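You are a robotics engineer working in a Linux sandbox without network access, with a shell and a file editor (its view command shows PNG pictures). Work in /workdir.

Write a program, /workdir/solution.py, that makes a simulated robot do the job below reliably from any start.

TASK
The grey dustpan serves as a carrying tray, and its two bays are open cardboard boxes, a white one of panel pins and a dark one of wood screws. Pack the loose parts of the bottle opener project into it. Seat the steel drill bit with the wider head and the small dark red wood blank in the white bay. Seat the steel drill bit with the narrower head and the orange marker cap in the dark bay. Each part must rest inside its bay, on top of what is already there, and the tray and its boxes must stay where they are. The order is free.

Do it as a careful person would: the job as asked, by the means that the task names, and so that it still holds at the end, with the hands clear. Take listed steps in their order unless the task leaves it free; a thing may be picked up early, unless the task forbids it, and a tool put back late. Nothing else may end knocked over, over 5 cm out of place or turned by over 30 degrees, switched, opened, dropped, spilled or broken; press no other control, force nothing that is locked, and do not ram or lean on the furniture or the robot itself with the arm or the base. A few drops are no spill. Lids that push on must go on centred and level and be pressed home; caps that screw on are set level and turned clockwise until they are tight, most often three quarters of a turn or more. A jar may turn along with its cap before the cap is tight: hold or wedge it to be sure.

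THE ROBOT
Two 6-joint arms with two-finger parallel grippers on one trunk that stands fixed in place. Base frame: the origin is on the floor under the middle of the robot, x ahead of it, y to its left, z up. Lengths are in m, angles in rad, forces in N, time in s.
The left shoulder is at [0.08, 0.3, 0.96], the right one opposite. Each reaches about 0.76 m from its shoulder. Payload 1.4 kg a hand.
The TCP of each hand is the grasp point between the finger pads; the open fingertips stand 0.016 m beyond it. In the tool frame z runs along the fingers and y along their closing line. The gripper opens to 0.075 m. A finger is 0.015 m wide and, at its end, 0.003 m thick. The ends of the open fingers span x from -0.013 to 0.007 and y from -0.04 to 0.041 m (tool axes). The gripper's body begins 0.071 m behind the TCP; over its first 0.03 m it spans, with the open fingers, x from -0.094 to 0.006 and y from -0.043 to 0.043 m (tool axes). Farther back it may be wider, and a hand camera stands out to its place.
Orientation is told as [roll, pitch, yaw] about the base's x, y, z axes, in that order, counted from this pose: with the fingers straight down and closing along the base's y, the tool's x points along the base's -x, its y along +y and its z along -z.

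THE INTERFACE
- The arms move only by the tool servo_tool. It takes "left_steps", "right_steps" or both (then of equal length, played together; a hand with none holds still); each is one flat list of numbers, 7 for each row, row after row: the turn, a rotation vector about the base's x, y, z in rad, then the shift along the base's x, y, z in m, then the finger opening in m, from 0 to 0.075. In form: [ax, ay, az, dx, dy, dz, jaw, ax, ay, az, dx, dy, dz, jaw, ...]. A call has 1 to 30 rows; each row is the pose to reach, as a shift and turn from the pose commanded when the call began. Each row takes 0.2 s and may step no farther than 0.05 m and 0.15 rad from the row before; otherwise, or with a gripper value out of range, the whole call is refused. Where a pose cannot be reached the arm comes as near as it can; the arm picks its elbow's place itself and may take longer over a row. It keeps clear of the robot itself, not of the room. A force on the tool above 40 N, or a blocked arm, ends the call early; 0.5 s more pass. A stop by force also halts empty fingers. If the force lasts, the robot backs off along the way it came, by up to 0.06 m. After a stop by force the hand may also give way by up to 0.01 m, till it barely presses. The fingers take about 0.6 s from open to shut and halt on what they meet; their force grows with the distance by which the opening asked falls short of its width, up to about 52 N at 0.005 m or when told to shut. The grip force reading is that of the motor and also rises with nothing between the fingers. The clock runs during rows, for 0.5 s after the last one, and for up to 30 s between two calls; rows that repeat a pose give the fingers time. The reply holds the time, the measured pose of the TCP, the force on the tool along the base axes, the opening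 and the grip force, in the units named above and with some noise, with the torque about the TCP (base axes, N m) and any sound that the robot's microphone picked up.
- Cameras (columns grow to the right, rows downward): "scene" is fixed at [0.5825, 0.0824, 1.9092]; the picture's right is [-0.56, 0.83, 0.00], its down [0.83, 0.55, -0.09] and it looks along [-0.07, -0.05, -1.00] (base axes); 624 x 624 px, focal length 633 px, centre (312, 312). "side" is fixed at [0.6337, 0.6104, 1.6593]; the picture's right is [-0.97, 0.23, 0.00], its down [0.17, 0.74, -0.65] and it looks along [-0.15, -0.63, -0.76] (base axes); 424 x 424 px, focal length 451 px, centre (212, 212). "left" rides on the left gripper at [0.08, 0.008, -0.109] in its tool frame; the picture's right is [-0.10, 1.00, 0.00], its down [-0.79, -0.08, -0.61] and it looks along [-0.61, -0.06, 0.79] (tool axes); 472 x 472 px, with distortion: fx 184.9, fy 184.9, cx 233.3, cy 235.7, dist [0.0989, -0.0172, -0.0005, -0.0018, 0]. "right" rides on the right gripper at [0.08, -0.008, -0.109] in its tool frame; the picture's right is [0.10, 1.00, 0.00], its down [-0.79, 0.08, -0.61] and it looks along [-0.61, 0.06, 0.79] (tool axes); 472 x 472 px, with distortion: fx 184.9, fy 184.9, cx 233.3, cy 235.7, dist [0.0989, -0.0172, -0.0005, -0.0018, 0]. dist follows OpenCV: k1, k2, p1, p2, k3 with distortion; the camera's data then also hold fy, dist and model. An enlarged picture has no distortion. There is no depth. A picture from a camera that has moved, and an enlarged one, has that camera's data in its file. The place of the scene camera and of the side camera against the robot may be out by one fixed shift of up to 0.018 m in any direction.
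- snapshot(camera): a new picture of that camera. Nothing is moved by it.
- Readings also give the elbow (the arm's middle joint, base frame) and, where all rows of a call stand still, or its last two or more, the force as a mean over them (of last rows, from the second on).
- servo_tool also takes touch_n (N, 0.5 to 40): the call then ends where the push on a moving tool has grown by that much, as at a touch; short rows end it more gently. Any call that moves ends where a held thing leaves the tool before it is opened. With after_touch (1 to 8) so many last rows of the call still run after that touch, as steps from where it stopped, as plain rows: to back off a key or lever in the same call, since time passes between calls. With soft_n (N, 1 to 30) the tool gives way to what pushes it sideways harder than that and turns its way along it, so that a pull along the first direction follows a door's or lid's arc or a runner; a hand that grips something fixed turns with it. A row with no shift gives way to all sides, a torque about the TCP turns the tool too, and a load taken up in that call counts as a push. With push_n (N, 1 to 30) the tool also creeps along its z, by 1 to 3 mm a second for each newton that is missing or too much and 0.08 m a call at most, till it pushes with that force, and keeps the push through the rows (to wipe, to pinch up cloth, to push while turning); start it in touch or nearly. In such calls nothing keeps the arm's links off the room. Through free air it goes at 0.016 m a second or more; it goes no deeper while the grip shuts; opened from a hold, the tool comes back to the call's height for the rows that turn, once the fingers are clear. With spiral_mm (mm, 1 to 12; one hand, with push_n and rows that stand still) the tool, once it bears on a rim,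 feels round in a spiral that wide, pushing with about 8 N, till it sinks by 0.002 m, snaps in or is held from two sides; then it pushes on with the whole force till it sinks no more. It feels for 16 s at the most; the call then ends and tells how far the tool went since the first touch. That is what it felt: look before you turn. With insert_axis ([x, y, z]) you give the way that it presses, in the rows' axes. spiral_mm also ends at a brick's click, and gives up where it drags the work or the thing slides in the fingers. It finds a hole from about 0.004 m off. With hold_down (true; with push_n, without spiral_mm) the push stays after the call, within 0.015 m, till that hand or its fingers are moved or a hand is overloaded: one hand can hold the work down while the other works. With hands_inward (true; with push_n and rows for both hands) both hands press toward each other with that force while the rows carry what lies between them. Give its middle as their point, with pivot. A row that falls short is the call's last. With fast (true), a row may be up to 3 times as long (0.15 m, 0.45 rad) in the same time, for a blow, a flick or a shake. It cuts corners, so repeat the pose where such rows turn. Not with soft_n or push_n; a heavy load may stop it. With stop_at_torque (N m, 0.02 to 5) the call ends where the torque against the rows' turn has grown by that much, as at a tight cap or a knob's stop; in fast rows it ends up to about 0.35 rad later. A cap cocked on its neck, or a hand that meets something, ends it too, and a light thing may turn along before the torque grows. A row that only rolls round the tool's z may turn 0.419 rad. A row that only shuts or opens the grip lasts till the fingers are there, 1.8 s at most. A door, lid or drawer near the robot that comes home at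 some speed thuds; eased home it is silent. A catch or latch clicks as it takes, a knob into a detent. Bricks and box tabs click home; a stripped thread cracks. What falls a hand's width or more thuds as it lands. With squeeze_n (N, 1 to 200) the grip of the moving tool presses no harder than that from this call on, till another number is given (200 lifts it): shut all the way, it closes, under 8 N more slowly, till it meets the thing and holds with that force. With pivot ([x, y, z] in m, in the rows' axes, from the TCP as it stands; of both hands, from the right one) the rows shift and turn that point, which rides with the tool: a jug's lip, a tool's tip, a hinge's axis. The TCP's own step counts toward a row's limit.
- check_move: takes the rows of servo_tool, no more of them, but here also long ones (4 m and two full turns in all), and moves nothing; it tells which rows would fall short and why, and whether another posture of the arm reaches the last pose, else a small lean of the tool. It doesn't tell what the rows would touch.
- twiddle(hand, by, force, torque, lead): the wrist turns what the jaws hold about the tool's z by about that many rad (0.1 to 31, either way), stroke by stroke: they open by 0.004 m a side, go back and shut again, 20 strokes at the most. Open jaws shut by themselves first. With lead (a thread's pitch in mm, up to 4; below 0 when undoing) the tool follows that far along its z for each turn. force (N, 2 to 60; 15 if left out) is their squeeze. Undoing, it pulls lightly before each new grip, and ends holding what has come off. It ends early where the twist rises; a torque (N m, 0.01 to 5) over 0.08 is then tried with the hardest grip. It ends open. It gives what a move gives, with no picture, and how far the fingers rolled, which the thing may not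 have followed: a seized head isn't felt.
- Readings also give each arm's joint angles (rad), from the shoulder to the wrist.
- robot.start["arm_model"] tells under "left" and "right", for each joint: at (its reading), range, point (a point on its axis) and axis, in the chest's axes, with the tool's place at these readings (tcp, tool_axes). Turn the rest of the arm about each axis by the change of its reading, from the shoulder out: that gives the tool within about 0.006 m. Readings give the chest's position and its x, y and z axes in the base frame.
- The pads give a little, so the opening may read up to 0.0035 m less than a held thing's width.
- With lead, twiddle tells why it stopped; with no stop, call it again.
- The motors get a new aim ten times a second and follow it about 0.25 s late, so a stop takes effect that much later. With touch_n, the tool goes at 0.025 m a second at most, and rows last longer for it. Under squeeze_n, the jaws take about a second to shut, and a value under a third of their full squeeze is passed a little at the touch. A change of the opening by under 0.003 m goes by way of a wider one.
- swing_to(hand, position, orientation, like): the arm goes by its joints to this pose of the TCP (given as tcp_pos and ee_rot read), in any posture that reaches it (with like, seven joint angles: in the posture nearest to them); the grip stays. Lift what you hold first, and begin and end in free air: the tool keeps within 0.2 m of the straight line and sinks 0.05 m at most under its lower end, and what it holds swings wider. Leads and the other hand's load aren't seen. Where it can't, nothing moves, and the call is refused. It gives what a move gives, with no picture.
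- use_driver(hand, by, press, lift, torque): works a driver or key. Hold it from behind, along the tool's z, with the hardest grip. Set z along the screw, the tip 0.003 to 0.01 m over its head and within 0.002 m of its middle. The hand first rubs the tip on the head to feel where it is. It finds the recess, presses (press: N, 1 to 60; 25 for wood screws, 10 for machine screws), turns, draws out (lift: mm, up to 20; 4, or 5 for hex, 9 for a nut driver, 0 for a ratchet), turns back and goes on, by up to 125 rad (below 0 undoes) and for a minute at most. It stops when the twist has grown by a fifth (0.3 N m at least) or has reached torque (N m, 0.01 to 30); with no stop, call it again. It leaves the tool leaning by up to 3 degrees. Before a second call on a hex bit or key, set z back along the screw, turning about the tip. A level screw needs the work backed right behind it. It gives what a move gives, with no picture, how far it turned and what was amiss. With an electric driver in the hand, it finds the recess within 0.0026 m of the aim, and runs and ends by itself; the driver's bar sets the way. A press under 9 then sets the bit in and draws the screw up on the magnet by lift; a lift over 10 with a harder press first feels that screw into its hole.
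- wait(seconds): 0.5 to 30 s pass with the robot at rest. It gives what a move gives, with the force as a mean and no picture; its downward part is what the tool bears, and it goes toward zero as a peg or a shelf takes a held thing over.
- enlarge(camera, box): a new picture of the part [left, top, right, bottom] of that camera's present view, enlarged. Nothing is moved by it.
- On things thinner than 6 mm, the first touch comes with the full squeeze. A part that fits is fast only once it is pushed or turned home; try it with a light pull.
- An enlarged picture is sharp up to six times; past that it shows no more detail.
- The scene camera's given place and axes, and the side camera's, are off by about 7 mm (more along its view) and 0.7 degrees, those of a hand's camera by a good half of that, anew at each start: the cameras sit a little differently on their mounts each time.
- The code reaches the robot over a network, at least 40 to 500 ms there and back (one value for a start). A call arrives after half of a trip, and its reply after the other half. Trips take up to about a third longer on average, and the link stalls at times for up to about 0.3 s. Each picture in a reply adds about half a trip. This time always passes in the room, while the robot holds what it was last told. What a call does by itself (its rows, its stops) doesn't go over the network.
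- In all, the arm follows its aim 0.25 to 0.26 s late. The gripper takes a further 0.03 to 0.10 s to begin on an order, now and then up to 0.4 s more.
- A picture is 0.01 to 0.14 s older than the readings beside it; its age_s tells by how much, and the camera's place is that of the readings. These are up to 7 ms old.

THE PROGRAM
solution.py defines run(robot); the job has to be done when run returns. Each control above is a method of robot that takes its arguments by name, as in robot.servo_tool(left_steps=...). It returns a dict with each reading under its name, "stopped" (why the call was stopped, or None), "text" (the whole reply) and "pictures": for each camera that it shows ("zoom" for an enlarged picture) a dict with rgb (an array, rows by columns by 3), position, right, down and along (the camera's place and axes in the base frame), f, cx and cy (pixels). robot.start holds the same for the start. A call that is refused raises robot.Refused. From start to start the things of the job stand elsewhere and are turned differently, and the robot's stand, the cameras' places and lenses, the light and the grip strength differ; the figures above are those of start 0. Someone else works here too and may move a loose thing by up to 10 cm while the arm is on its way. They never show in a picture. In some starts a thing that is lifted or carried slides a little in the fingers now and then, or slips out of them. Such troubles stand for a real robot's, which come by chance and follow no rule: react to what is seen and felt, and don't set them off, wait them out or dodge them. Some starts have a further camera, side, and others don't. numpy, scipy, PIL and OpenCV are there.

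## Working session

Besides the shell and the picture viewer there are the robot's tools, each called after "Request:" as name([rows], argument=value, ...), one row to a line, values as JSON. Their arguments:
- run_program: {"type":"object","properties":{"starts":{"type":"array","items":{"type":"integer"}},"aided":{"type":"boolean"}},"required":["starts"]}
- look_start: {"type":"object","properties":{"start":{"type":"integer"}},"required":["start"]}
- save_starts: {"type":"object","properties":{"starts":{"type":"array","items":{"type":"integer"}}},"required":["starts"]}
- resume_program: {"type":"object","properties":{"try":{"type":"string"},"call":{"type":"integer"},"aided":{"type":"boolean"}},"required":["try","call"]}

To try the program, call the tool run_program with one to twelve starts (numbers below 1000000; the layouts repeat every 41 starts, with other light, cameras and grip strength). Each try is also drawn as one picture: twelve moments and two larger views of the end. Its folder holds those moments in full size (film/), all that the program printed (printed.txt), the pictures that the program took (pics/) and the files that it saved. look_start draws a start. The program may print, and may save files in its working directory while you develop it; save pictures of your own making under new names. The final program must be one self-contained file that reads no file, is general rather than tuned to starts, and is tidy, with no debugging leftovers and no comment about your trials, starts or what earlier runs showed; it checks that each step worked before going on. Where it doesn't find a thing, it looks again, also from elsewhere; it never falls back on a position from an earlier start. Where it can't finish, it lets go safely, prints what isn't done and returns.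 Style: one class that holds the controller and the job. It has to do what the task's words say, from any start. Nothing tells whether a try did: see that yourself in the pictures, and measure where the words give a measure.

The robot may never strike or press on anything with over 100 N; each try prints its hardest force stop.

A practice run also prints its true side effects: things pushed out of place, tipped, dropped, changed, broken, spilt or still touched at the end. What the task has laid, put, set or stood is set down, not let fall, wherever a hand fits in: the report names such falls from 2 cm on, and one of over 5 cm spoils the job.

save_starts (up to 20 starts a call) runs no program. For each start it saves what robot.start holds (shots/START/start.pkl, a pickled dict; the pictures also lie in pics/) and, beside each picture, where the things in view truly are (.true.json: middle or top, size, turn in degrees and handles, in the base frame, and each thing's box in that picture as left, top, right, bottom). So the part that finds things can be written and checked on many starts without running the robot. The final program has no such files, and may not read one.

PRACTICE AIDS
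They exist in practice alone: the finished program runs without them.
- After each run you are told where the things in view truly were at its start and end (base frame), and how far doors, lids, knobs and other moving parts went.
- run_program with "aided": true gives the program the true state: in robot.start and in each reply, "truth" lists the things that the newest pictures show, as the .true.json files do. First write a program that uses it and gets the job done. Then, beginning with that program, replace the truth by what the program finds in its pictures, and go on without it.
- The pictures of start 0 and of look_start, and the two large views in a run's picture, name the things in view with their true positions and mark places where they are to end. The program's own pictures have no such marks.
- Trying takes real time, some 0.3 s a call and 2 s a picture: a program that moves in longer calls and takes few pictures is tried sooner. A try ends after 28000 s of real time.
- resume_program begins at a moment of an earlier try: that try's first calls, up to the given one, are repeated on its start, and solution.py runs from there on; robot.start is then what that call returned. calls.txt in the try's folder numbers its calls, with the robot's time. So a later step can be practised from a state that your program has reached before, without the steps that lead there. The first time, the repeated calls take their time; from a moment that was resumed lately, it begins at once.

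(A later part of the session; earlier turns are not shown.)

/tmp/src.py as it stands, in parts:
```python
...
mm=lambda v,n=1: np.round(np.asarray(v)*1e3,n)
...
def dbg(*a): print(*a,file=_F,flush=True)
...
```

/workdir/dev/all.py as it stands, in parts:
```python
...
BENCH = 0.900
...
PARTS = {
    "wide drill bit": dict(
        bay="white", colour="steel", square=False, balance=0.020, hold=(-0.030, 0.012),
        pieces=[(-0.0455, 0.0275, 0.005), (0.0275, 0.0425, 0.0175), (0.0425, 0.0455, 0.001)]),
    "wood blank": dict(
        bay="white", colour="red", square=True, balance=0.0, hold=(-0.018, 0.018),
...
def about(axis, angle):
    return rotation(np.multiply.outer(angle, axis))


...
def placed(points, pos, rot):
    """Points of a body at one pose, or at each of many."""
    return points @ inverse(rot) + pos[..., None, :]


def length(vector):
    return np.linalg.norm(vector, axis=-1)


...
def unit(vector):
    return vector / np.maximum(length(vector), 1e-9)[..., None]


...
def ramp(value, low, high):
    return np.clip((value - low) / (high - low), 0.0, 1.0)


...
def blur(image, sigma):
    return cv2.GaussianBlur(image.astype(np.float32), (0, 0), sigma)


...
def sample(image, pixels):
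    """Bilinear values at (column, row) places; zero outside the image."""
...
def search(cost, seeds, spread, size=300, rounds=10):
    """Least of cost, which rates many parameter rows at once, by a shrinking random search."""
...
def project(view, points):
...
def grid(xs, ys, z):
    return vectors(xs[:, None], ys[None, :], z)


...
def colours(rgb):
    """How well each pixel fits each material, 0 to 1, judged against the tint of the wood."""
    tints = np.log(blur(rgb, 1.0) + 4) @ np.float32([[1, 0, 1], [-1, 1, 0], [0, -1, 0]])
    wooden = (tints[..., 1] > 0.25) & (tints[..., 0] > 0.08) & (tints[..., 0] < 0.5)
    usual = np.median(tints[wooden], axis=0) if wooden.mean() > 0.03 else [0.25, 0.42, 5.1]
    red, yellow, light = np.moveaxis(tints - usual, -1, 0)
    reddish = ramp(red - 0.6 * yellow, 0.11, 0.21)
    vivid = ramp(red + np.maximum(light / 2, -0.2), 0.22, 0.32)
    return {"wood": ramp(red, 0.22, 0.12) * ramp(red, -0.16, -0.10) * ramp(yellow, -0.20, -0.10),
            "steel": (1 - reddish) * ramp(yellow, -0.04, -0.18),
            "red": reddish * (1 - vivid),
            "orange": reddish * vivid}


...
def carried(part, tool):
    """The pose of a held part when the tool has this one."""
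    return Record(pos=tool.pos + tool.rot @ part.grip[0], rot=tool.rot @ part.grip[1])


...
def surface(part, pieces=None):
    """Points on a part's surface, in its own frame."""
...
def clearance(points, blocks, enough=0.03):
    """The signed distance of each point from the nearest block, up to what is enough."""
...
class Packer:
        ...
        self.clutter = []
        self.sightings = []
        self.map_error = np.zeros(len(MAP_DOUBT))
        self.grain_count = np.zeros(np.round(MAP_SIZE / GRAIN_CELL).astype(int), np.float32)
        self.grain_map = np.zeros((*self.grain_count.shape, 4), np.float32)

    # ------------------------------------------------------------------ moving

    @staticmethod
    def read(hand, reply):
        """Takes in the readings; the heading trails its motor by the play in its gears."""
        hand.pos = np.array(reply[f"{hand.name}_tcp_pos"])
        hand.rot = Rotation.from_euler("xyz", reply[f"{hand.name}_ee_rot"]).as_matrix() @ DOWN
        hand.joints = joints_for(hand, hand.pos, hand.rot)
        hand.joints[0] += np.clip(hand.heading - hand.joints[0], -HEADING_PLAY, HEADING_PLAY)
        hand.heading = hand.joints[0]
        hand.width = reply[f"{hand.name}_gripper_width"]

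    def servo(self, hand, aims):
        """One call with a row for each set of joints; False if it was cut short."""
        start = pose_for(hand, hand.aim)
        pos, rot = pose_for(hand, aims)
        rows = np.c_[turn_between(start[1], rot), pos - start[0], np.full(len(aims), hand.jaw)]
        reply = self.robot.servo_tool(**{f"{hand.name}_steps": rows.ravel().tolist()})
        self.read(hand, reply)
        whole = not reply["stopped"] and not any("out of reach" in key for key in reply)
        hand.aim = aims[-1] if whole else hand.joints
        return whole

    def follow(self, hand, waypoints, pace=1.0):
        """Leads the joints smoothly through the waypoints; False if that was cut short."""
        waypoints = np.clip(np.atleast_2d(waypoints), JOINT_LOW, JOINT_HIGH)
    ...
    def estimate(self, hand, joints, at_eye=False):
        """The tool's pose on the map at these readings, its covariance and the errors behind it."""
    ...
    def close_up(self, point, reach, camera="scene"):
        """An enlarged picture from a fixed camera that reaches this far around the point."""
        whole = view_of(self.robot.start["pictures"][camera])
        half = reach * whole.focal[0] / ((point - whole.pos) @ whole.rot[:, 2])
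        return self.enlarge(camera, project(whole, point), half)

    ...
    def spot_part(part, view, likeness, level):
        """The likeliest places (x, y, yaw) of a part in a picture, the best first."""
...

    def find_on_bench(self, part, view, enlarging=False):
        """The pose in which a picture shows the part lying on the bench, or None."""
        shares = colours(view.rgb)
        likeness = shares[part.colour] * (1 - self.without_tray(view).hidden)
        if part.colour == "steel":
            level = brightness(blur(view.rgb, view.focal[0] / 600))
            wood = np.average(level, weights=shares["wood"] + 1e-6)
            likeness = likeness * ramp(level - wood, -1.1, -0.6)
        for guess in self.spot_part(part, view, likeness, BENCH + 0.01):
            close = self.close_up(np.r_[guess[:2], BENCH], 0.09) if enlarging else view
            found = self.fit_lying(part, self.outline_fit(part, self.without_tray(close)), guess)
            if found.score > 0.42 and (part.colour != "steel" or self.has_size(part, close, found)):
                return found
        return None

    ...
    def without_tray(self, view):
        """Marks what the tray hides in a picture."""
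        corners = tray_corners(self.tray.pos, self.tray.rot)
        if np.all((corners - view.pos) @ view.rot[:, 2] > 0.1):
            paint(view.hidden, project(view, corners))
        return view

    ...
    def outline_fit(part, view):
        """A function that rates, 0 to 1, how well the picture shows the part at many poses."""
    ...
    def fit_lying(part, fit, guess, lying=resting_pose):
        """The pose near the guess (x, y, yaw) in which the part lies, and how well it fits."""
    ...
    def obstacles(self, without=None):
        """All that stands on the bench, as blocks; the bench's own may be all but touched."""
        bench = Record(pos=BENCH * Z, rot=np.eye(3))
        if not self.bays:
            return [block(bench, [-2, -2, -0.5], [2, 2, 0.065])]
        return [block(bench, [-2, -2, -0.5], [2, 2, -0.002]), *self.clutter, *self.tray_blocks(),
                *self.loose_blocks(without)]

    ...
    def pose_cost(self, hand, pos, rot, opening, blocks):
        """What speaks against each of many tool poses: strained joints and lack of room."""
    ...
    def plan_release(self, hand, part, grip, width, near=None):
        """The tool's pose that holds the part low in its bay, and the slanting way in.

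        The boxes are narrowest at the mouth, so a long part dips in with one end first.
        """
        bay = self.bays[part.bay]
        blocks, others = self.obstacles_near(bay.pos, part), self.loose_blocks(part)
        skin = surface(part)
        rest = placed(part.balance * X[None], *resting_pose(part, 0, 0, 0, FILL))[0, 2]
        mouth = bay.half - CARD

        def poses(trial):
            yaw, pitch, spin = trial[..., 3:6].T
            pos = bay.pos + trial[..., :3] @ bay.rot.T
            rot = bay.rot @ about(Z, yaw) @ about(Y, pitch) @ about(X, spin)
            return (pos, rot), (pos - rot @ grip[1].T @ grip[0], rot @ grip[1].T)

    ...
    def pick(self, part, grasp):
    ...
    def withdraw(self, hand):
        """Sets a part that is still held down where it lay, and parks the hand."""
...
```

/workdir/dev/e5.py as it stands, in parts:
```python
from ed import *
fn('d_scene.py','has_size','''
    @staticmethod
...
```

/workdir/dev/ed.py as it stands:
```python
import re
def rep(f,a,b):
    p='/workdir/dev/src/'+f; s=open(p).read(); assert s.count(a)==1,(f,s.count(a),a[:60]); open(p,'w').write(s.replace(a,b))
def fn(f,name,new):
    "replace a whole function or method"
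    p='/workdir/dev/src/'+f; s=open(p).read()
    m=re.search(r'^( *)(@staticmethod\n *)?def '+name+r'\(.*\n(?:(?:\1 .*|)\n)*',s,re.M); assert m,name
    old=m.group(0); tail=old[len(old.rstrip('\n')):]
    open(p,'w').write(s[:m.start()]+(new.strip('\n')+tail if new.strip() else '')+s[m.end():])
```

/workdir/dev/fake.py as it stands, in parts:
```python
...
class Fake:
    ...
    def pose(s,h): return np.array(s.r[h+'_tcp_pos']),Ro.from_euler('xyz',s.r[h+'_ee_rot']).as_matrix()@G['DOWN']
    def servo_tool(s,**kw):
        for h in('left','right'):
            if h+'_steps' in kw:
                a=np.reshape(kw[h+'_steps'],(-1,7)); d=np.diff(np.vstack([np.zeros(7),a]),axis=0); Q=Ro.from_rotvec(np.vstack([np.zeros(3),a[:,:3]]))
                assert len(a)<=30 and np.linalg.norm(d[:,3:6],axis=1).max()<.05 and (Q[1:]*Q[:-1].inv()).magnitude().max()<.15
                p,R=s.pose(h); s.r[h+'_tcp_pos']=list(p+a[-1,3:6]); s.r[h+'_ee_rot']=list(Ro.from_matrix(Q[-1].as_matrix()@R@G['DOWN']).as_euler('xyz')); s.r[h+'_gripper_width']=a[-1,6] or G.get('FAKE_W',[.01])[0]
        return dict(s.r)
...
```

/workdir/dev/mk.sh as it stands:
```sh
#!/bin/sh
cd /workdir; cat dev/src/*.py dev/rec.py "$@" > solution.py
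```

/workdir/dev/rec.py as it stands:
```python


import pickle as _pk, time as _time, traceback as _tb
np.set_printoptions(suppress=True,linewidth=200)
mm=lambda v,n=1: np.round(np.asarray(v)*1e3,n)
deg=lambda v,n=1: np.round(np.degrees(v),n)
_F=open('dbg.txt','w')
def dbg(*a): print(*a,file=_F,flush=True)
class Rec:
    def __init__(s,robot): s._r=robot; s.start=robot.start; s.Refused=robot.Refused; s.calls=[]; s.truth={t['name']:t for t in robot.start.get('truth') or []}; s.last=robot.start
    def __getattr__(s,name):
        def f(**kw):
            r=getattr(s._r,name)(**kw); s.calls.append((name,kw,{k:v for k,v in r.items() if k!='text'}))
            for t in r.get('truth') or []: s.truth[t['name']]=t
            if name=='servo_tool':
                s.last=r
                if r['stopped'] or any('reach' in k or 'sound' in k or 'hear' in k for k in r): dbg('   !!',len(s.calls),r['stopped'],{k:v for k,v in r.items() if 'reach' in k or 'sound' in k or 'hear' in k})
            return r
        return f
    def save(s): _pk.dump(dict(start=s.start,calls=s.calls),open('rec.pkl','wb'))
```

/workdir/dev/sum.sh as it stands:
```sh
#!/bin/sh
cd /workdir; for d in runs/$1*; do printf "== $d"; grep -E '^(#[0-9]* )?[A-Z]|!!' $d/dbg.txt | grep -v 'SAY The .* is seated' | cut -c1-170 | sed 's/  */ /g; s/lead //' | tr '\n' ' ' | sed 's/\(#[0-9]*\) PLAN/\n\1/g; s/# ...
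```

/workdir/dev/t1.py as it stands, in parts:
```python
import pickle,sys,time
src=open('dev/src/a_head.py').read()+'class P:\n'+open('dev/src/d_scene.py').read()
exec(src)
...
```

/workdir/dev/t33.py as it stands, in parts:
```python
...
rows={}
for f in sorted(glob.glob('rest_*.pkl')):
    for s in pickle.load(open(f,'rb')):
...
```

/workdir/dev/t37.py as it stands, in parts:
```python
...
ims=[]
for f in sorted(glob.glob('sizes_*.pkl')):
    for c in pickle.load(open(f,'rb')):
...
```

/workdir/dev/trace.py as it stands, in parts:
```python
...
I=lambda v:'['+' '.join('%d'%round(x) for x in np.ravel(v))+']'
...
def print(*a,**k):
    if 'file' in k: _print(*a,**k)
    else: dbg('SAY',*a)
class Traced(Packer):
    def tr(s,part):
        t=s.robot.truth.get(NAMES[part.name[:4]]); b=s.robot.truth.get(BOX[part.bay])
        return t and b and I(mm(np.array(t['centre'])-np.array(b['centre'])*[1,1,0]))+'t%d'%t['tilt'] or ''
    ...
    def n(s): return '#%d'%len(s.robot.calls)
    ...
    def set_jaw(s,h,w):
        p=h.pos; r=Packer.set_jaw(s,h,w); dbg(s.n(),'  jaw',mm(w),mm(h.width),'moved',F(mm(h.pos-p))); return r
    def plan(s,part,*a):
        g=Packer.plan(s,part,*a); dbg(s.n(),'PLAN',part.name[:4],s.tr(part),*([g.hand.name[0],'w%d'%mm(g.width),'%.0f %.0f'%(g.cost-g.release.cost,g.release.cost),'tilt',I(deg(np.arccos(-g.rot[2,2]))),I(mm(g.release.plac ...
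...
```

View /workdir/dev/t.png

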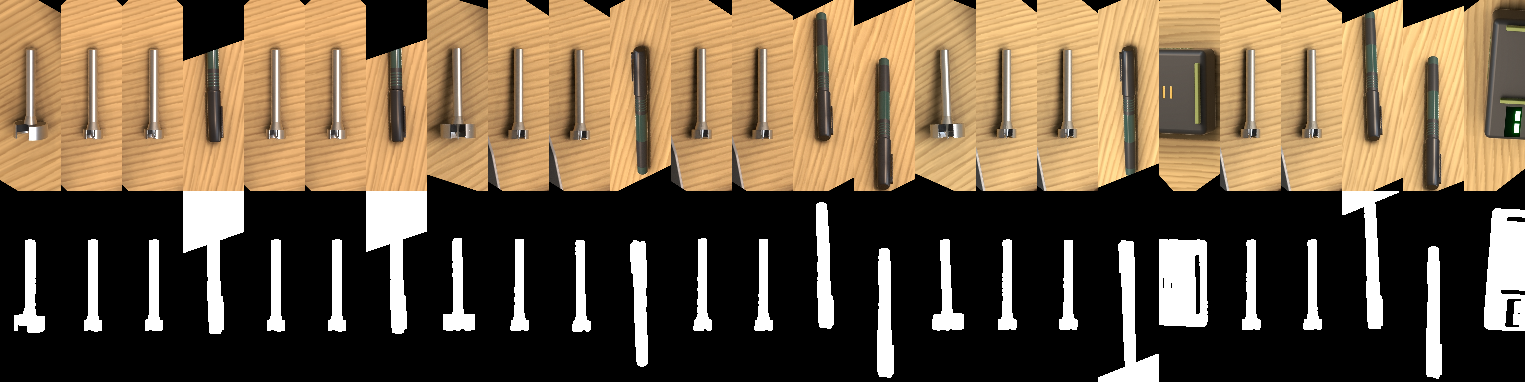

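```bash
cd /workdir/dev; python3 - <<'E'
from ed import *
fn('d_scene.py','has_size','''
    @staticmethod
    def is_this_bit(part, view, pose):
        """Whether the grey patch at this pose shines, and is as long and as wide as the bit."""
        ray = unit(pose.pos - view.pos)
        side = unit(np.cross(pose.rot[:, 0], ray))
        axes = np.array([np.cross(ray, side), side, ray])
        around = grid(np.arange(-80, 81), np.arange(-30, 31), 0) / 1000
        pixels, shares = project(view, pose.pos + around @ axes), colours(view.rgb)
        grey = sample(np.maximum(1 - shares["steel"], view.hidden), pixels) < 0.5
        patches, _ = ndimage.label(ndimage.maximum_filter(grey, 3))
        size = np.ptp(around[patches == patches[70:90, 30].max()], axis=0) - 0.001
        long, wide, _ = size / np.ptp(surface(part) @ pose.rot.T @ axes.T, axis=0)
        shine = np.percentile(sample(shares["bright"], pixels[35:125, 27:34]), 85)
        return shine > 0.85 and 0.8 < long < 1.2 and 0.65 < wide < 1.13
''')
rep('a_head.py','''            "orange": reddish * vivid}''','''            "orange": reddish * vivid,
            "bright": ramp(light, -1.1, -0.2)}''')
fn('d_scene.py','find_on_bench','''
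    def find_on_bench(self, part, view, enlarging=False):
        """The pose in which a picture shows the part lying on the bench, or None."""
        shares, steel = colours(view.rgb), part.colour == "steel"
        likeness = shares[part.colour] * (1 - self.without_tray(view).hidden)
        if steel:
            likeness *= ramp(blur(shares["bright"], view.focal[0] / 900), 0.0, 0.55)
        for guess in self.spot_part(part, view, likeness, BENCH + 0.01):
            close = self.close_up(np.r_[guess[:2], BENCH], 0.09) if enlarging else view
            found = self.fit_lying(part, self.outline_fit(part, self.without_tray(close)), guess)
            if found.score > 0.42 and (not steel or self.is_this_bit(part, close, found)):
                return found
        return None
''')
rep('f_job.py','''        skin = surface(part)
        slid =''','''        skin = surface(part) * [1, part.square, part.square]
        slid =''')
E
sed -n '/^def colours/,/^$/p' src/a_head.py
cat > t35.py <<'E'
# is_this_bit on recorded close-ups and hand views
from load import *
src=open('all.py').read(); import textwrap,re
body=re.search(r'    def is_this_bit.*?\n(?=\n)',src,re.S).group(0); exec(textwrap.dedent(body).replace('return shine >','return shine,long,wide #').replace('shares["bright"]','(lambda L:L-np.average(L,weights=shares["wood"]))(np.log(blur(view.rgb,1.0)[...,0]+4))'))
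R={}
for f in sorted(glob.glob('rest_*.pkl')):
    for c in pickle.load(open(f,'rb')):
        if c.part.colour=='steel': c.view.rgb=c.view.rgb.astype('f'); R.setdefault((c.part.name,c.cam=='scene'),[]).append(is_this_bit(c.part,c.view,c.res))
for f in sorted(glob.glob('sizes_*.pkl')):
    for c in pickle.load(open(f,'rb')):
        c.view.rgb=c.view.rgb.astype('f'); r=is_this_bit(Record(**PARTS[c.name]),c.view,c.pose)
        if not c.real: print(c.name[:4],np.round(r,2),end='; ')
print()
for k,v in R.items(): print(k,len(v),np.round(np.min(v,0),2),np.round(np.max(v,0),2))
E
python3 t35.py
```

```text
def colours(rgb):
    """How well each pixel fits each material, 0 to 1, judged against the tint of the wood."""
    tints = np.log(blur(rgb, 1.0) + 4) @ np.float32([[1, 0, 1], [-1, 1, 0], [0, -1, 0]])
    wooden = (tints[..., 1] > 0.25) & (tints[..., 0] > 0.08) & (tints[..., 0] < 0.5)
    usual = np.median(tints[wooden], axis=0) if wooden.mean() > 0.03 else [0.25, 0.42, 5.1]
    red, yellow, light = np.moveaxis(tints - usual, -1, 0)
    reddish = ramp(red - 0.6 * yellow, 0.11, 0.21)
    vivid = ramp(red + np.maximum(light / 2, -0.2), 0.22, 0.32)
    return {"wood": ramp(red, 0.22, 0.12) * ramp(red, -0.16, -0.10) * ramp(yellow, -0.20, -0.10),
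            "steel": (1 - reddish) * ramp(yellow, -0.04, -0.18),
            "red": reddish * (1 - vivid),
            "orange": reddish * vivid,
            "bright": ramp(light, -1.1, -0.2)}

wide [0.15 0.99 0.46]; wide [-0.74  1.39  1.71]; narr [-0.68  1.39  2.98]; wide [0.22 0.99 0.49]; wide [-0.72  1.39  0.46]; narr [-0.65  1.53  0.8 ]; narr [-0.8   1.5   0.75]; wide [0.05 0.97 0.49]; wide [-0.65  1.38  1.12]; wide [-0.65  0.94  1.34]; narr [-0.58  1.48  0.86]; narr [-0.64  1.48  0.7 ]; narr [-0.56  1.39  1.95]; 
('wide drill bit', True) 18 [0.17 0.99 0.81] [0.47 1.02 0.92]
('narrow drill bit', True) 18 [-0.12  0.98  0.8 ] [0.23 1.01 0.91]
('wide drill bit', False) 36 [-0.05  1.    0.98] [0.19 1.08 1.35]
('narrow drill bit', False) 36 [-0.04  1.01  1.  ] [0.14 1.06 1.37]
```

```bash
cd /workdir/dev; python3 - <<'E'
from ed import *
rep('d_scene.py','''        size = np.ptp(around[patches == patches[70:90, 30].max()], axis=0) - 0.001
        long, wide, _ = size / np.ptp(surface(part) @ pose.rot.T @ axes.T, axis=0)
''','''        size = np.ptp(around[patches == patches[70:90, 30].max(), :2], axis=0) - 0.001
        skin = (placed(surface(part), pose.pos, pose.rot) - view.pos) @ axes.T
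        long, wide = size / length(pose.pos - view.pos) / np.ptp(skin[:, :2] / skin[:, 2:], axis=0)
''')
E
python3 t35.py | tail -4
```

```text
('wide drill bit', True) 18 [0.17 0.98 0.81] [0.47 1.02 0.9 ]
('narrow drill bit', True) 18 [-0.12  0.97  0.8 ] [0.23 1.01 0.9 ]
('wide drill bit', False) 36 [-0.05  0.97  0.83] [0.19 1.03 1.  ]
('narrow drill bit', False) 36 [-0.04  0.97  0.78] [0.14 1.02 1.04]
```

```bash
cd /workdir/dev; sed -i 's/0.65 < wide < 1.13/0.65 < wide < 1.2/' src/d_scene.py; cat > faults.py <<'E'

class Faulty(Traced):
    todo=None
    def fault(s,part,*kinds):
        if s.todo is None:
            import os; s.rng=np.random.default_rng(int(abs(s.robot.start['pictures']['scene']['position'][0])*1e6)); s.todo={k:list(v) for k,v in FAULTS.items()}
        q=s.todo.get(part.name[:4])
        if q and q[0] in kinds: dbg(s.n(),'FAULT',q[0]); return q.pop(0)
    def squeeze(s,h,n): s.read(h,s.robot.servo_tool(**{h.name+'_steps':[0]*7*3,'squeeze_n':n}))
    def drop(s,h): s.set_jaw(h,h.width+.012); s.set_jaw(h,0)
    def carry(s,h,target,aside=0.0):
        part=h.load; f=s.fault(part,*(('weak1','drop1','early') if aside else ('weak2','drop2','mid')))
        if f in('weak1','weak2'):
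            s.squeeze(h,WEAK)
            try: return Traced.carry(s,h,target,aside)
            finally: dbg(s.n(),'WEAK',mm(h.width),s.tr(part),I(mm(h.pos))); s.squeeze(h,200); dbg('THEN',I(mm(h.pos)))
        if f in('drop1','drop2'): s.drop(h); raise RuntimeError('injected')
        if f in('mid','early'):
            old=s.travel; s.travel=lambda h,g: old(h,h.aim+s.rng.uniform(.4,.95)*(g-h.aim)); Traced.carry(s,h,target,aside); del s.travel
            s.drop(h); raise RuntimeError('injected')
        return Traced.carry(s,h,target,aside)
    def steer(s,h,pos,**k):
        if 'up' in k:
            part=h.load; f=s.fault(part,'drop3','prop','block','weak3')
            if f=='drop3': s.drop(h); raise RuntimeError('injected')
            if f=='weak3':
                s.squeeze(h,WEAK); r=Traced.steer(s,h,pos,**k); s.squeeze(h,200); return r
            if f:
                ax=carried(part,s.estimate(h,h.joints)).rot[:,0]*[1,1,0]; r=Traced.steer(s,h,pos+unit(ax)*(.02 if len(part.pieces)>1 else .04),**k)
                return r*(f=='block')
        return Traced.steer(s,h,pos,**k)
    def pack(s,part):
        if s.fault(part,'blind'): part.pos=None
        if s.fault(part,'move'):
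            g=s.plan(part); h=g.hand; old=part.pos,part.rot; s.pick(part,g)
            for _ in range(500):
                a=s.rng.uniform(0,7); d=s.rng.uniform(.04,.1)*np.array([np.cos(a),np.sin(a),0]); R=about(Z,s.rng.uniform(-1.2,1.2))
                t=Record(pos=g.pos+d,rot=R@g.rot,up=Z); q=carried(part,t); pts=placed(surface(part),q.pos,q.rot)
                if s.pose_cost(h,t.pos[None],t.rot[None],g.opening,s.obstacles(part))[0]<8 and clearance(pts,s.obstacles(part)[1:]).min()>.008 and pts[:,0].min()>s.tray.pos[0]-.12: break
            else: t=g
            part.grasp=t; s.withdraw(h); part.pos,part.rot=old
        return Traced.pack(s,part)
E
cat > fa.py <<'E'
WEAK=1
FAULTS=dict(wide=['weak1','prop'],wood=['blind','mid'],narr=['move','prop'],mark=['blind','drop2','mid'])
E
./mk.sh dev/trace.py dev/faults.py dev/fa.py
```

```text
(no output)
```

Request:
run_program(starts=[42,46,50], aided=true)

```text
start 42: the program ran to its end; ended at 632 s after 372 calls; force stops 0; side effects: none; picture: runs/018_start42/film.png
truly, at the start (base frame, m): 35 mm Forstner bit middle [0.588, 0.108, 0.912], turned -90.0 degrees; box of panel pins middle [0.62, -0.05, 0.93], turned -90.0 degrees; red hardwood blank middle [0.597, 0.193, 0.91], turned 71.0 degrees; 20 mm Forstner bit middle [0.633, -0.281, 0.908], turned -90.0 degrees; box of wood screws middle [0.62, -0.163, 0.93], turned -90.0 degrees; orange marker cap middle [0.521, -0.306, 0.906], turned 0.0 degrees; wax tin middle [0.632, 0.35, 0.916], turned -90.0 degrees; wax tin lid middle [0.632, 0.35, 0.931], turned -90.0 degrees; black marker cap middle [0.582, -0.474, 0.907], turned -167.0 degrees; dustpan middle [0.582, -0.101, 0.932], turned 0.0 degrees; black marker middle [0.596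, -0.532, 0.906], turned -167.0 degrees; top tool unit drawer middle [0.709, -0.41, 0.779], slid to 0.0 (shut 0.0, open 0.475); cotton rag middle [0.645, 0.558, 0.901], its own corners [[0.532, 0.647, 0.901], [0.554, 0.451, 0.901], [0.751, 0.472, 0.901], [0.729, 0.668, 0.901]], 100% lying open; left finish cupboard door middle [0.511, 0.409, 0.511], turned to 0.0 degrees (shut 0.0, open 108.0); second tool unit drawer middle [0.709, -0.41, 0.635], slid to 0.0 (shut 0.0, open 0.475); battery charger middle [0.842, -0.32, 0.92], turned -90.0 degrees
truly, at the end (base frame, m): 35 mm Forstner bit middle [0.617, -0.026, 0.94], turned -180.0 degrees; box of panel pins middle [0.622, -0.037, 0.93], turned -90.0 degrees; red hardwood blank middle [0.693, -0.015, 0.915], turned 96.0 degrees; 20 mm Forstner bit middle [0.604, -0.143, 0.941], turned -120.0 degrees; box of wood screws middle [0.62, -0.163, 0.93], turned -90.0 degrees; orange marker cap middle [0.634, -0.156, 0.913], turned -4.0 degrees; black marker cap middle [0.582, -0.474, 0.907], turned -167.0 degrees; wax tin lid middle [0.632, 0.35, 0.931], turned -90.0 degrees; wax tin middle [0.632, 0.35, 0.916], turned -90.0 degrees; black marker middle [0.596, -0.532, 0.906], turned -167.0 degrees; cotton rag middle [0.645, 0.558, 0.901], its own corners [[0.532, 0.647, 0.901], [0.554, 0.451, 0.901], [0.751, 0.472, 0.901], [0.729, 0.668, 0.901]], 100% lying open; dustpan middle [0.582, -0.101, 0.932], turned 0.0 degrees
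truly, parts that move: top tool unit drawer slides from 0 (shut) to 475 (open) mm: 0 at the start, 0 to 0 on the way, 0 at the end; left finish cupboard door turns from 0 (shut) to 108 (open) degrees: 0 at the start, 0 to 0 on the way, 0 at the end; second tool unit drawer slides from 0 (shut) to 475 (open) mm: 0 at the start, 0 to 0 on the way, 0 at the end; right finish cupboard door turns from 0 (shut) to 108 (open) degrees: 0 at the start, 0 to 0 on the way, 0 at the end

start 46: the program ran to its end; ended at 545 s after 378 calls; force stops 0; side effects: none; picture: runs/018_start46/film.png
truly, at the start (base frame, m): 35 mm Forstner bit middle [0.588, 0.158, 0.912], turned -90.0 degrees; box of panel pins middle [0.62, 0.0, 0.93], turned -90.0 degrees; red hardwood blank middle [0.648, 0.305, 0.91], turned -131.0 degrees; 20 mm Forstner bit middle [0.633, -0.231, 0.908], turned -90.0 degrees; box of wood screws middle [0.62, -0.113, 0.93], turned -90.0 degrees; orange marker cap middle [0.521, -0.256, 0.906], turned 0.0 degrees; black marker cap middle [0.582, -0.424, 0.907], turned -167.0 degrees; wax tin middle [0.632, 0.4, 0.916], turned -90.0 degrees; wax tin lid middle [0.632, 0.4, 0.931], turned -90.0 degrees; black marker middle [0.596, -0.482, 0.906], turned -167.0 degrees; top tool unit drawer middle [0.709, -0.36, 0.779], slid to 0.0 (shut 0.0, open 0.475); dustpan middle [0.582, -0.051, 0.932], turned 0.0 degrees; cotton rag middle [0.645, 0.608, 0.901], its own corners [[0.532, 0.697, 0.901], [0.554, 0.501, 0.901], [0.751, 0.522, 0.901], [0.729, 0.718, 0.901]], 100% lying open; second tool unit drawer middle [0.709, -0.36, 0.635], slid to 0.0 (shut 0.0, open 0.475); left finish cupboard door middle [0.511, 0.459, 0.511], turned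 to 0.0 degrees (shut 0.0, open 108.0); right finish cupboard door middle [0.511, 0.121, 0.511], turned to 0.0 degrees (shut 0.0, open 108.0)
truly, at the end (base frame, m): 35 mm Forstner bit middle [0.62, 0.023, 0.942], turned 150.0 degrees; box of panel pins middle [0.618, -0.003, 0.93], turned -89.0 degrees; red hardwood blank middle [0.635, -0.002, 0.918], turned 83.0 degrees; 20 mm Forstner bit middle [0.584, -0.094, 0.941], turned -118.0 degrees; box of wood screws middle [0.593, -0.115, 0.929], turned -89.0 degrees; orange marker cap middle [0.611, -0.111, 0.913], turned 170.0 degrees; black marker cap middle [0.582, -0.424, 0.907], turned -167.0 degrees; black marker middle [0.596, -0.482, 0.906], turned -167.0 degrees; wax tin lid middle [0.632, 0.4, 0.931], turned -90.0 degrees; wax tin middle [0.632, 0.4, 0.916], turned -90.0 degrees; cotton rag middle [0.645, 0.608, 0.901], its own corners [[0.532, 0.697, 0.901], [0.554, 0.501, 0.901], [0.751, 0.522, 0.901], [0.729, 0.718, 0.901]], 100% lying open
truly, parts that move: top tool unit drawer slides from 0 (shut) to 475 (open) mm: 0 at the start, 0 to 0 on the way, 0 at the end; second tool unit drawer slides from 0 (shut) to 475 (open) mm: 0 at the start, 0 to 0 on the way, 0 at the end; left finish cupboard door turns from 0 (shut) to 108 (open) degrees: 0 at the start, 0 to 0 on the way, 0 at the end; right finish cupboard door turns from 0 (shut) to 108 (open) degrees: 0 at the start, 0 to 0 on the way, 0 at the end

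start 50: the program ran to its end; ended at 1027 s after 563 calls; force stops 0; side effects: none; picture: runs/018_start50/film.png
truly, at the start (base frame, m): 35 mm Forstner bit middle [0.538, 0.208, 0.912], turned -90.0 degrees; box of panel pins middle [0.57, 0.05, 0.93], turned -90.0 degrees; red hardwood blank middle [0.651, 0.212, 0.91], turned 118.0 degrees; 20 mm Forstner bit middle [0.583, -0.181, 0.908], turned -90.0 degrees; box of wood screws middle [0.57, -0.063, 0.93], turned -90.0 degrees; orange marker cap middle [0.471, -0.206, 0.906], turned 0.0 degrees; black marker cap middle [0.532, -0.374, 0.907], turned -167.0 degrees; black marker middle [0.546, -0.432, 0.906], turned -167.0 degrees; wax tin middle [0.582, 0.45, 0.916], turned -90.0 degrees; wax tin lid middle [0.582, 0.45, 0.931], turned -90.0 degrees; top tool unit drawer middle [0.659, -0.31, 0.779], slid to 0.0 (shut 0.0, open 0.475); dustpan middle [0.532, -0.001, 0.932], turned 0.0 degrees; right finish cupboard door middle [0.461, 0.171, 0.511], turned to 0.0 degrees (shut 0.0, open 108.0); second tool unit drawer middle [0.659, -0.31, 0.635], slid to 0.0 (shut 0.0, open 0.475)
truly, at the end (base frame, m): 35 mm Forstner bit middle [0.524, 0.086, 0.941], turned 56.0 degrees; box of panel pins middle [0.543, 0.061, 0.929], turned -93.0 degrees; red hardwood blank middle [0.553, 0.044, 0.917], turned 93.0 degrees; 20 mm Forstner bit middle [0.561, -0.042, 0.941], turned -131.0 degrees; box of wood screws middle [0.568, -0.063, 0.93], turned -89.0 degrees; orange marker cap middle [0.653, -0.087, 0.911], turned 9.0 degrees; black marker cap middle [0.532, -0.374, 0.907], turned -167.0 degrees; black marker middle [0.546, -0.432, 0.906], turned -167.0 degrees; wax tin lid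 middle [0.582, 0.45, 0.931], turned -90.0 degrees; wax tin middle [0.582, 0.45, 0.916], turned -90.0 degrees; top tool unit drawer middle [0.659, -0.31, 0.779], slid to 0.0 (shut 0.0, open 0.475)
truly, parts that move: top tool unit drawer slides from 0 (shut) to 475 (open) mm: 0 at the start, 0 to 0 on the way, 0 at the end; right finish cupboard door turns from 0 (shut) to 108 (open) degrees: 0 at the start, 0 to 0 on the way, 0 at the end; second tool unit drawer slides from 0 (shut) to 475 (open) mm: 0 at the start, 0 to 0 on the way, 0 at the end; third tool unit drawer slides from 0 (shut) to 475 (open) mm: 0 at the start, 0 to 0 on the way, 0 at the end
```

```bash
cd /workdir; dev/sum.sh 018
```

```text
== runs/018_start42
#43 wide [-32 158 912]t99 l w10 1 13 tilt [26] [0 0 -5] [-7 -9 -40] #62 FAULT weak1 #64 WEAK 9.4 [79 194 978]t97 [694 158 991] THEN [695 158 992] #72 FAULT prop #85 BLOCKED 13 [-1.0 1.3 -18.5] [29] [5 3 969]t99 LETGO [5 3 969]t99 [-5 12 940]t132 SEATED [2 6 920] [-5 12 940]t132 #98 FAULT blind 
#123 wood [-25 230 910]t0 l w56 3 5 tilt [24] [-10 -2 -7] [171 -3 31] #141 FAULT mid SAY Setback (wood blank): injected LETGO [71 22 915]t0 [71 22 915]t0 #150 FOUND wood False [70 22 913] t90 [71 22 915]t0 
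#152 wood [71 22 915]t0 r w56 795 5 tilt [56] [-9 -4 -8] [-10 0 5] SAY Setback (wood blank): there is no safe way to take it #154 FOUND wood False [70 22 913] t90 [71 22 915]t0 
#156 wood [71 22 915]t0 r w56 783 5 tilt [56] [-9 -4 -8] [-10 0 5] SAY Setback (wood blank): there is no safe way to take it #158 FOUND wood False [70 22 913] t90 [71 22 915]t0 
#160 wood [71 22 915]t0 r w56 786 5 tilt [56] [-9 -4 -8] [-10 0 5] SAY Setback (wood blank): there is no safe way to take it #162 FOUND wood False [70 22 913] t90 [71 22 915]t0 #164 FAULT move 
#164 narr [13 -118 908]t94 r w10 1 5 tilt [28] [-7 -6 -18] [9 -31 -25] LETGO [-27 -99 908]t93 [-27 -99 908]t94 
#196 narr [-27 -99 908]t94 r w10 1 5 tilt [36] [6 -10 -18] [177 -31 30] SAY Setback (narrow drill bit): it doesn't lie where it was seen #203 FOUND wood False [70 22 913] t90 [71 22 915]t0 #204 FOUND narr True [-29 -100 908] t93 [-27 -99 908]t94 
#205 narr [-27 -99 908]t94 r w10 1 5 tilt [17] [-5 -3 -17] [17 -29 -20] #235 FAULT prop #246 BLOCKED 11 [-0.4 -4.8 -10.7] [22] [-3 20 948]t121 LETGO [-3 20 948]t121 [-9 21 941]t133 #252 FOUND wood False [70 22 913] t90 [71 22 915]t0 SEATED [-5 18 915] [-9 21 941]t133 #257 FAULT blind 
#261 mark [-99 -143 906]t90 r w13 0 2 tilt [0] [-3 -10 -20] [179 -5 23] #284 FAULT drop2 SAY Setback (marker cap): injected LETGO [56 -327 906]t90 [56 -327 906]t90 #292 FOUND wood False [70 22 913] t90 [71 22 915]t0 #293 FOUND mark True [57 -328 907] t90 [56 -327 906]t90 
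#293 mark [56 -327 906]t90 r w13 6 2 tilt [48] [-5 -11 -24] [181 -22 25] #312 FAULT mid  !! 314 None {'heard': 'thud'} SAY Setback (marker cap): injected LETGO [66 -123 906]t90 [66 -123 906]t90 #321 FOUND wood False [70 22 913] t90 [71 22 915]t0 #322 FOUND mark True [65 -123 907] t90 [66 -123 906]t90 
#322 mark [66 -123 906]t90 r w13 24 2 tilt [32] [8 -9 -24] [-6 24 -11] LETGO [13 12 931]t115 [14 7 913]t90 #364 FOUND wood False [70 22 913] t90 [71 22 915]t0 SEATED [10 13 914] [14 7 913]t90 
#364 wood [71 22 915]t0 r w56 775 5 tilt [56] [-8 -1 -8] [-6 1 8] SAY Setback (wood blank): there is no safe way to take it #366 FOUND wood False [70 22 913] t90 [71 22 915]t0 
#366 wood [71 22 915]t0 r w56 775 5 tilt [56] [-8 -1 -8] [-6 1 8] SAY Setback (wood blank): there is no safe way to take it #368 FOUND wood False [70 22 913] t90 [71 22 915]t0 
#368 wood [71 22 915]t0 r w56 777 5 tilt [56] [-8 -1 -8] [-6 1 8] SAY Setback (wood blank): there is no safe way to take it #370 FOUND wood False [70 22 913] t90 [71 22 915]t0 
#370 wood [71 22 915]t0 r w56 774 5 tilt [56] [-8 -1 -8] [-6 1 8] SAY Setback (wood blank): there is no safe way to take it #372 FOUND wood False [70 22 913] t90 [71 22 915]t0 SAY The wood blank is NOT known to be seated in the white bay. CPU 150 
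== runs/018_start46
#42 wide [-32 158 912]t99 l w10 1 9 tilt [30] [-5 -5 -6] [14 -24 -47] #58 FAULT weak1 #60 WEAK 9.3 [69 207 990]t109 [679 211 1002] THEN [680 211 1001] #73 FAULT prop LETGO [4 23 955]t117 [3 24 942]t134 SEATED [0 21 920] [3 24 942]t134 #102 FAULT blind 
#106 wood [30 308 910]t0 l w21 2 7 tilt [44] [-2 -6 -2] [4 8 -20] #125 FAULT mid SAY Setback (wood blank): injected LETGO [122 87 911]t90 [122 87 911]t90 #135 FOUND wood True [120 90 911] t90 [122 87 911]t90 
#137 wood [122 87 911]t90 l w21 185 6 tilt [56] [-4 -4 -10] [184 23 38] #137 PULL 15 4.0 [-69 52 0] #153 BLOCKED 4 [-0.6 -0.4 -10.3] [20]  #159 FOUND wood True [56 133 911] t90 [57 133 911]t90 
#161 wood [57 133 911]t90 l w21 2 6 tilt [44] [0 -6 -6] [-1 -17 -38] #197 BLOCKED 10 [0.7 2.8 -5.4] [19] [5 0 955]t54 LETGO [5 0 955]t54 [15 0 918]t90 SEATED [15 0 918] [17 0 918]t90 #205 FAULT move 
#205 narr [13 -116 908]t94 r w10 1 6 tilt [32] [-6 -2 -16] [17 -29 -31] LETGO [-33 -96 908]t94 [-33 -96 908]t94 
#236 narr [-33 -96 908]t94 r w10 1 5 tilt [32] [-6 -4 -18] [16 -30 -30] SAY Setback (narrow drill bit): it doesn't lie where it was seen #244 FOUND narr True [-35 -96 908] t93 [-33 -96 908]t94 
#245 narr [-33 -96 908]t94 r w10 1 6 tilt [24] [-4 -3 -15] [18 -29 -29] #276 FAULT prop #289 BLOCKED 13 [0.9 -4.4 -9.0] [22] [-6 19 948]t121 LETGO [-6 19 948]t121 [-7 22 941]t134 SEATED [21 22 915] [-9 21 941]t133 #300 FAULT blind 
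#304 mark [-72 -141 906]t90 r w13 0 2 tilt [4] [1 -10 -22] [1 6 -22] #323 FAULT drop2 SAY Setback (marker cap): injected LETGO [167 -143 907]t90 [167 -143 907]t90 #332 FOUND mark True [166 -138 907] t90 [167 -143 907]t90 
#332 mark [167 -143 907]t90 r w52 277 1 tilt [56] [0 -11 -28] [179 0 -18] #332 PULL 9 4.0 [-78 -7 0] #345 BLOCKED 5 [-4.0 -1.2 -7.7] [24]  #351 FOUND mark True [146 -143 907] t90 [148 -148 907]t90 
#351 mark [148 -148 907]t90 r w52 25 1 tilt [52] [2 -8 -28] [-2 -1 19] #369 FAULT mid SAY Setback (marker cap): injected LETGO [18 4 913]t90 [18 4 913]t90 SEATED [17 -32 914] [18 4 913]t90 CPU 87 
== runs/018_start50
#42 wide [-32 158 912]t99 l w10 1 6 tilt [30] [-6 -4 -14] [13 -28 -33] #66 FAULT weak1 #68 WEAK 9.2 [48 186 998]t104 [616 250 992] THEN [616 250 992] #78 SLID 0.45 2.3 [-2] [4 0 989]t104 #85 FAULT prop #95 BLOCKED 10 [-1.4 -3.0 -16.6] [28] [1 12 963]t111 LETGO [1 12 963]t111 [-18 10 957]t119 SEATED [1 16 920] [-11 24 942]t134 #108 FAULT blind 
#112 wood [81 161 910]t0 l w21 160 3 tilt [56] [-5 -7 -18] [1 -19 -22] #112 PULL 5 4.0 [-40 5 0] #126 BLOCKED 5 [-3.9 0.7 -9.6] [24]  #132 FOUND wood True [42 162 911] t90 [43 163 910]t0 
#134 wood [43 163 910]t0 l w21 2 4 tilt [52] [0 -5 -10] [10 3 -2] #153 FAULT mid SAY Setback (wood blank): injected LETGO [127 104 910]t180 [127 104 910]t180 #163 FOUND wood True [125 102 911] t90 [127 104 910]t180 
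#165 wood [127 104 910]t180 l w21 3 3 tilt [52] [-3 -6 -15] [-1 -16 -22] #205 BLOCKED 5 [-1.4 1.0 -7.5] [23] [10 -18 947]t151 #216 BLOCKED 3 [-1.3 0.1 -32.2] [25] [25 -22 972]t150 #225 BLOCKED 3 [-2.2 -0.7 -32.5] [22] [26 -22 973]t149 #235 BLOCKED 3 [-0.9 1.7 -31.5] [30] [26 -23 972]t150 #245 BLOCKED 3 [-1.0 0.5 -31.9] [26] [26 -23 972]t150 SAY Setback (wood blank): it doesn't go into its bay LETGO [145 98 911]t179 [144 97 910]t180 #264 FOUND wood True [141 95 911] t90 [143 97 910]t180 
#266 wood [143 97 910]t180 l w21 3 3 tilt [52] [-8 -7 -17] [179 12 17] #300 BLOCKED 7 [0.5 3.7 -7.6] [23] [9 -19 944]t159 #309 BLOCKED 3 [-0.5 3.1 -32.2] [22] [23 -21 970]t157 #320 BLOCKED 3 [-0.1 1.3 -32.2] [26] [24 -18 970]t157 #329 BLOCKED 3 [-1.3 2.6 -32.4] [22] [25 -19 970]t157 #338 BLOCKED 3 [-1.8 1.6 -33.4] [23] [27 -17 971]t157 SAY Setback (wood blank): it doesn't go into its bay LETGO [158 95 911]t180 [158 94 910]t180 #359 FOUND wood True [155 90 911] t90 [156 93 910]t180 #361 FAULT move 
#361 narr [13 -118 908]t94 r w10 1 6 tilt [36] [6 -9 -17] [179 -32 31] LETGO [15 -212 908]t94 [8 -210 908]t94 
#397 narr [8 -210 908]t94 r w10 1 6 tilt [36] [7 -10 -18] [179 -32 31] SAY Setback (narrow drill bit): it doesn't lie where it was seen #406 FOUND narr True [4 -206 908] t93 [8 -210 908]t94 
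#407 narr [8 -210 908]t94 r w10 1 6 tilt [20] [-6 -2 -16] [17 -29 -23] #431 FAULT prop #442 BLOCKED 11 [-1.0 -5.4 -10.8] [27] [-3 20 947]t122 LETGO [-3 20 947]t122 [-7 22 941]t133 SEATED [-3 15 915] [-7 21 941]t133 #454 FAULT blind 
#458 mark [-97 -143 906]t90 r w13 0 2 tilt [4] [5 -10 -20] [3 4 -23] #477 FAULT drop2 SAY Setback (marker cap): injected LETGO [92 -177 907]t90 [92 -177 907]t90 #487 FOUND mark True [88 -179 907] t90 [92 -177 907]t90 
#487 mark [92 -177 907]t90 r w52 4 1 tilt [40] [2 -10 -28] [4 0 4] #505 FAULT mid SAY Setback (marker cap): injected LETGO [85 -24 911]t90 [85 -24 911]t90 #515 FOUND mark False [82 -30 909] t90 [85 -24 911]t90 
#515 mark [85 -24 911]t90 r w13 170 1 tilt [31] [3 -10 -28] [177 -12 -7] SAY Setback (marker cap): there is no safe way to take it #518 FOUND mark False [82 -30 909] t90 [85 -24 911]t90 
#518 mark [85 -24 911]t90 r w13 170 1 tilt [31] [3 -10 -28] [177 -12 -7] SAY Setback (marker cap): there is no safe way to take it #521 FOUND mark False [82 -30 909] t90 [85 -24 911]t90 
#521 wood [156 93 910]t180 l w21 2 3 tilt [52] [-11 -7 -15] [184 9 9] LETGO [8 -17 937]t164 [10 -17 917]t180 SEATED [7 -17 918] [10 -17 917]t180 #555 FOUND mark False [82 -30 909] t90 [85 -24 911]t90 
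#555 mark [85 -24 911]t90 r w13 170 1 tilt [31] [5 -8 -26] [182 -11 -7] SAY Setback (marker cap): there is no safe way to take it #557 FOUND mark False [82 -30 909] t90 [85 -24 911]t90 
#557 mark [85 -24 911]t90 r w13 172 1 tilt [31] [5 -8 -26] [182 -11 -7] SAY Setback (marker cap): there is no safe way to take it #559 FOUND mark False [82 -30 909] t90 [85 -24 911]t90 
#559 mark [85 -24 911]t90 r w13 169 1 tilt [31] [5 -8 -26] [182 -11 -7] SAY Setback (marker cap): there is no safe way to take it #561 FOUND mark False [82 -30 909] t90 [85 -24 911]t90 
#561 mark [85 -24 911]t90 r w13 168 1 tilt [31] [5 -8 -26] [182 -11 -7] SAY Setback (marker cap): there is no safe way to take it #563 FOUND mark False [82 -30 909] t90 [85 -24 911]t90 SAY The marker cap is NOT known to be seated in the dark bay. CPU 154 
```

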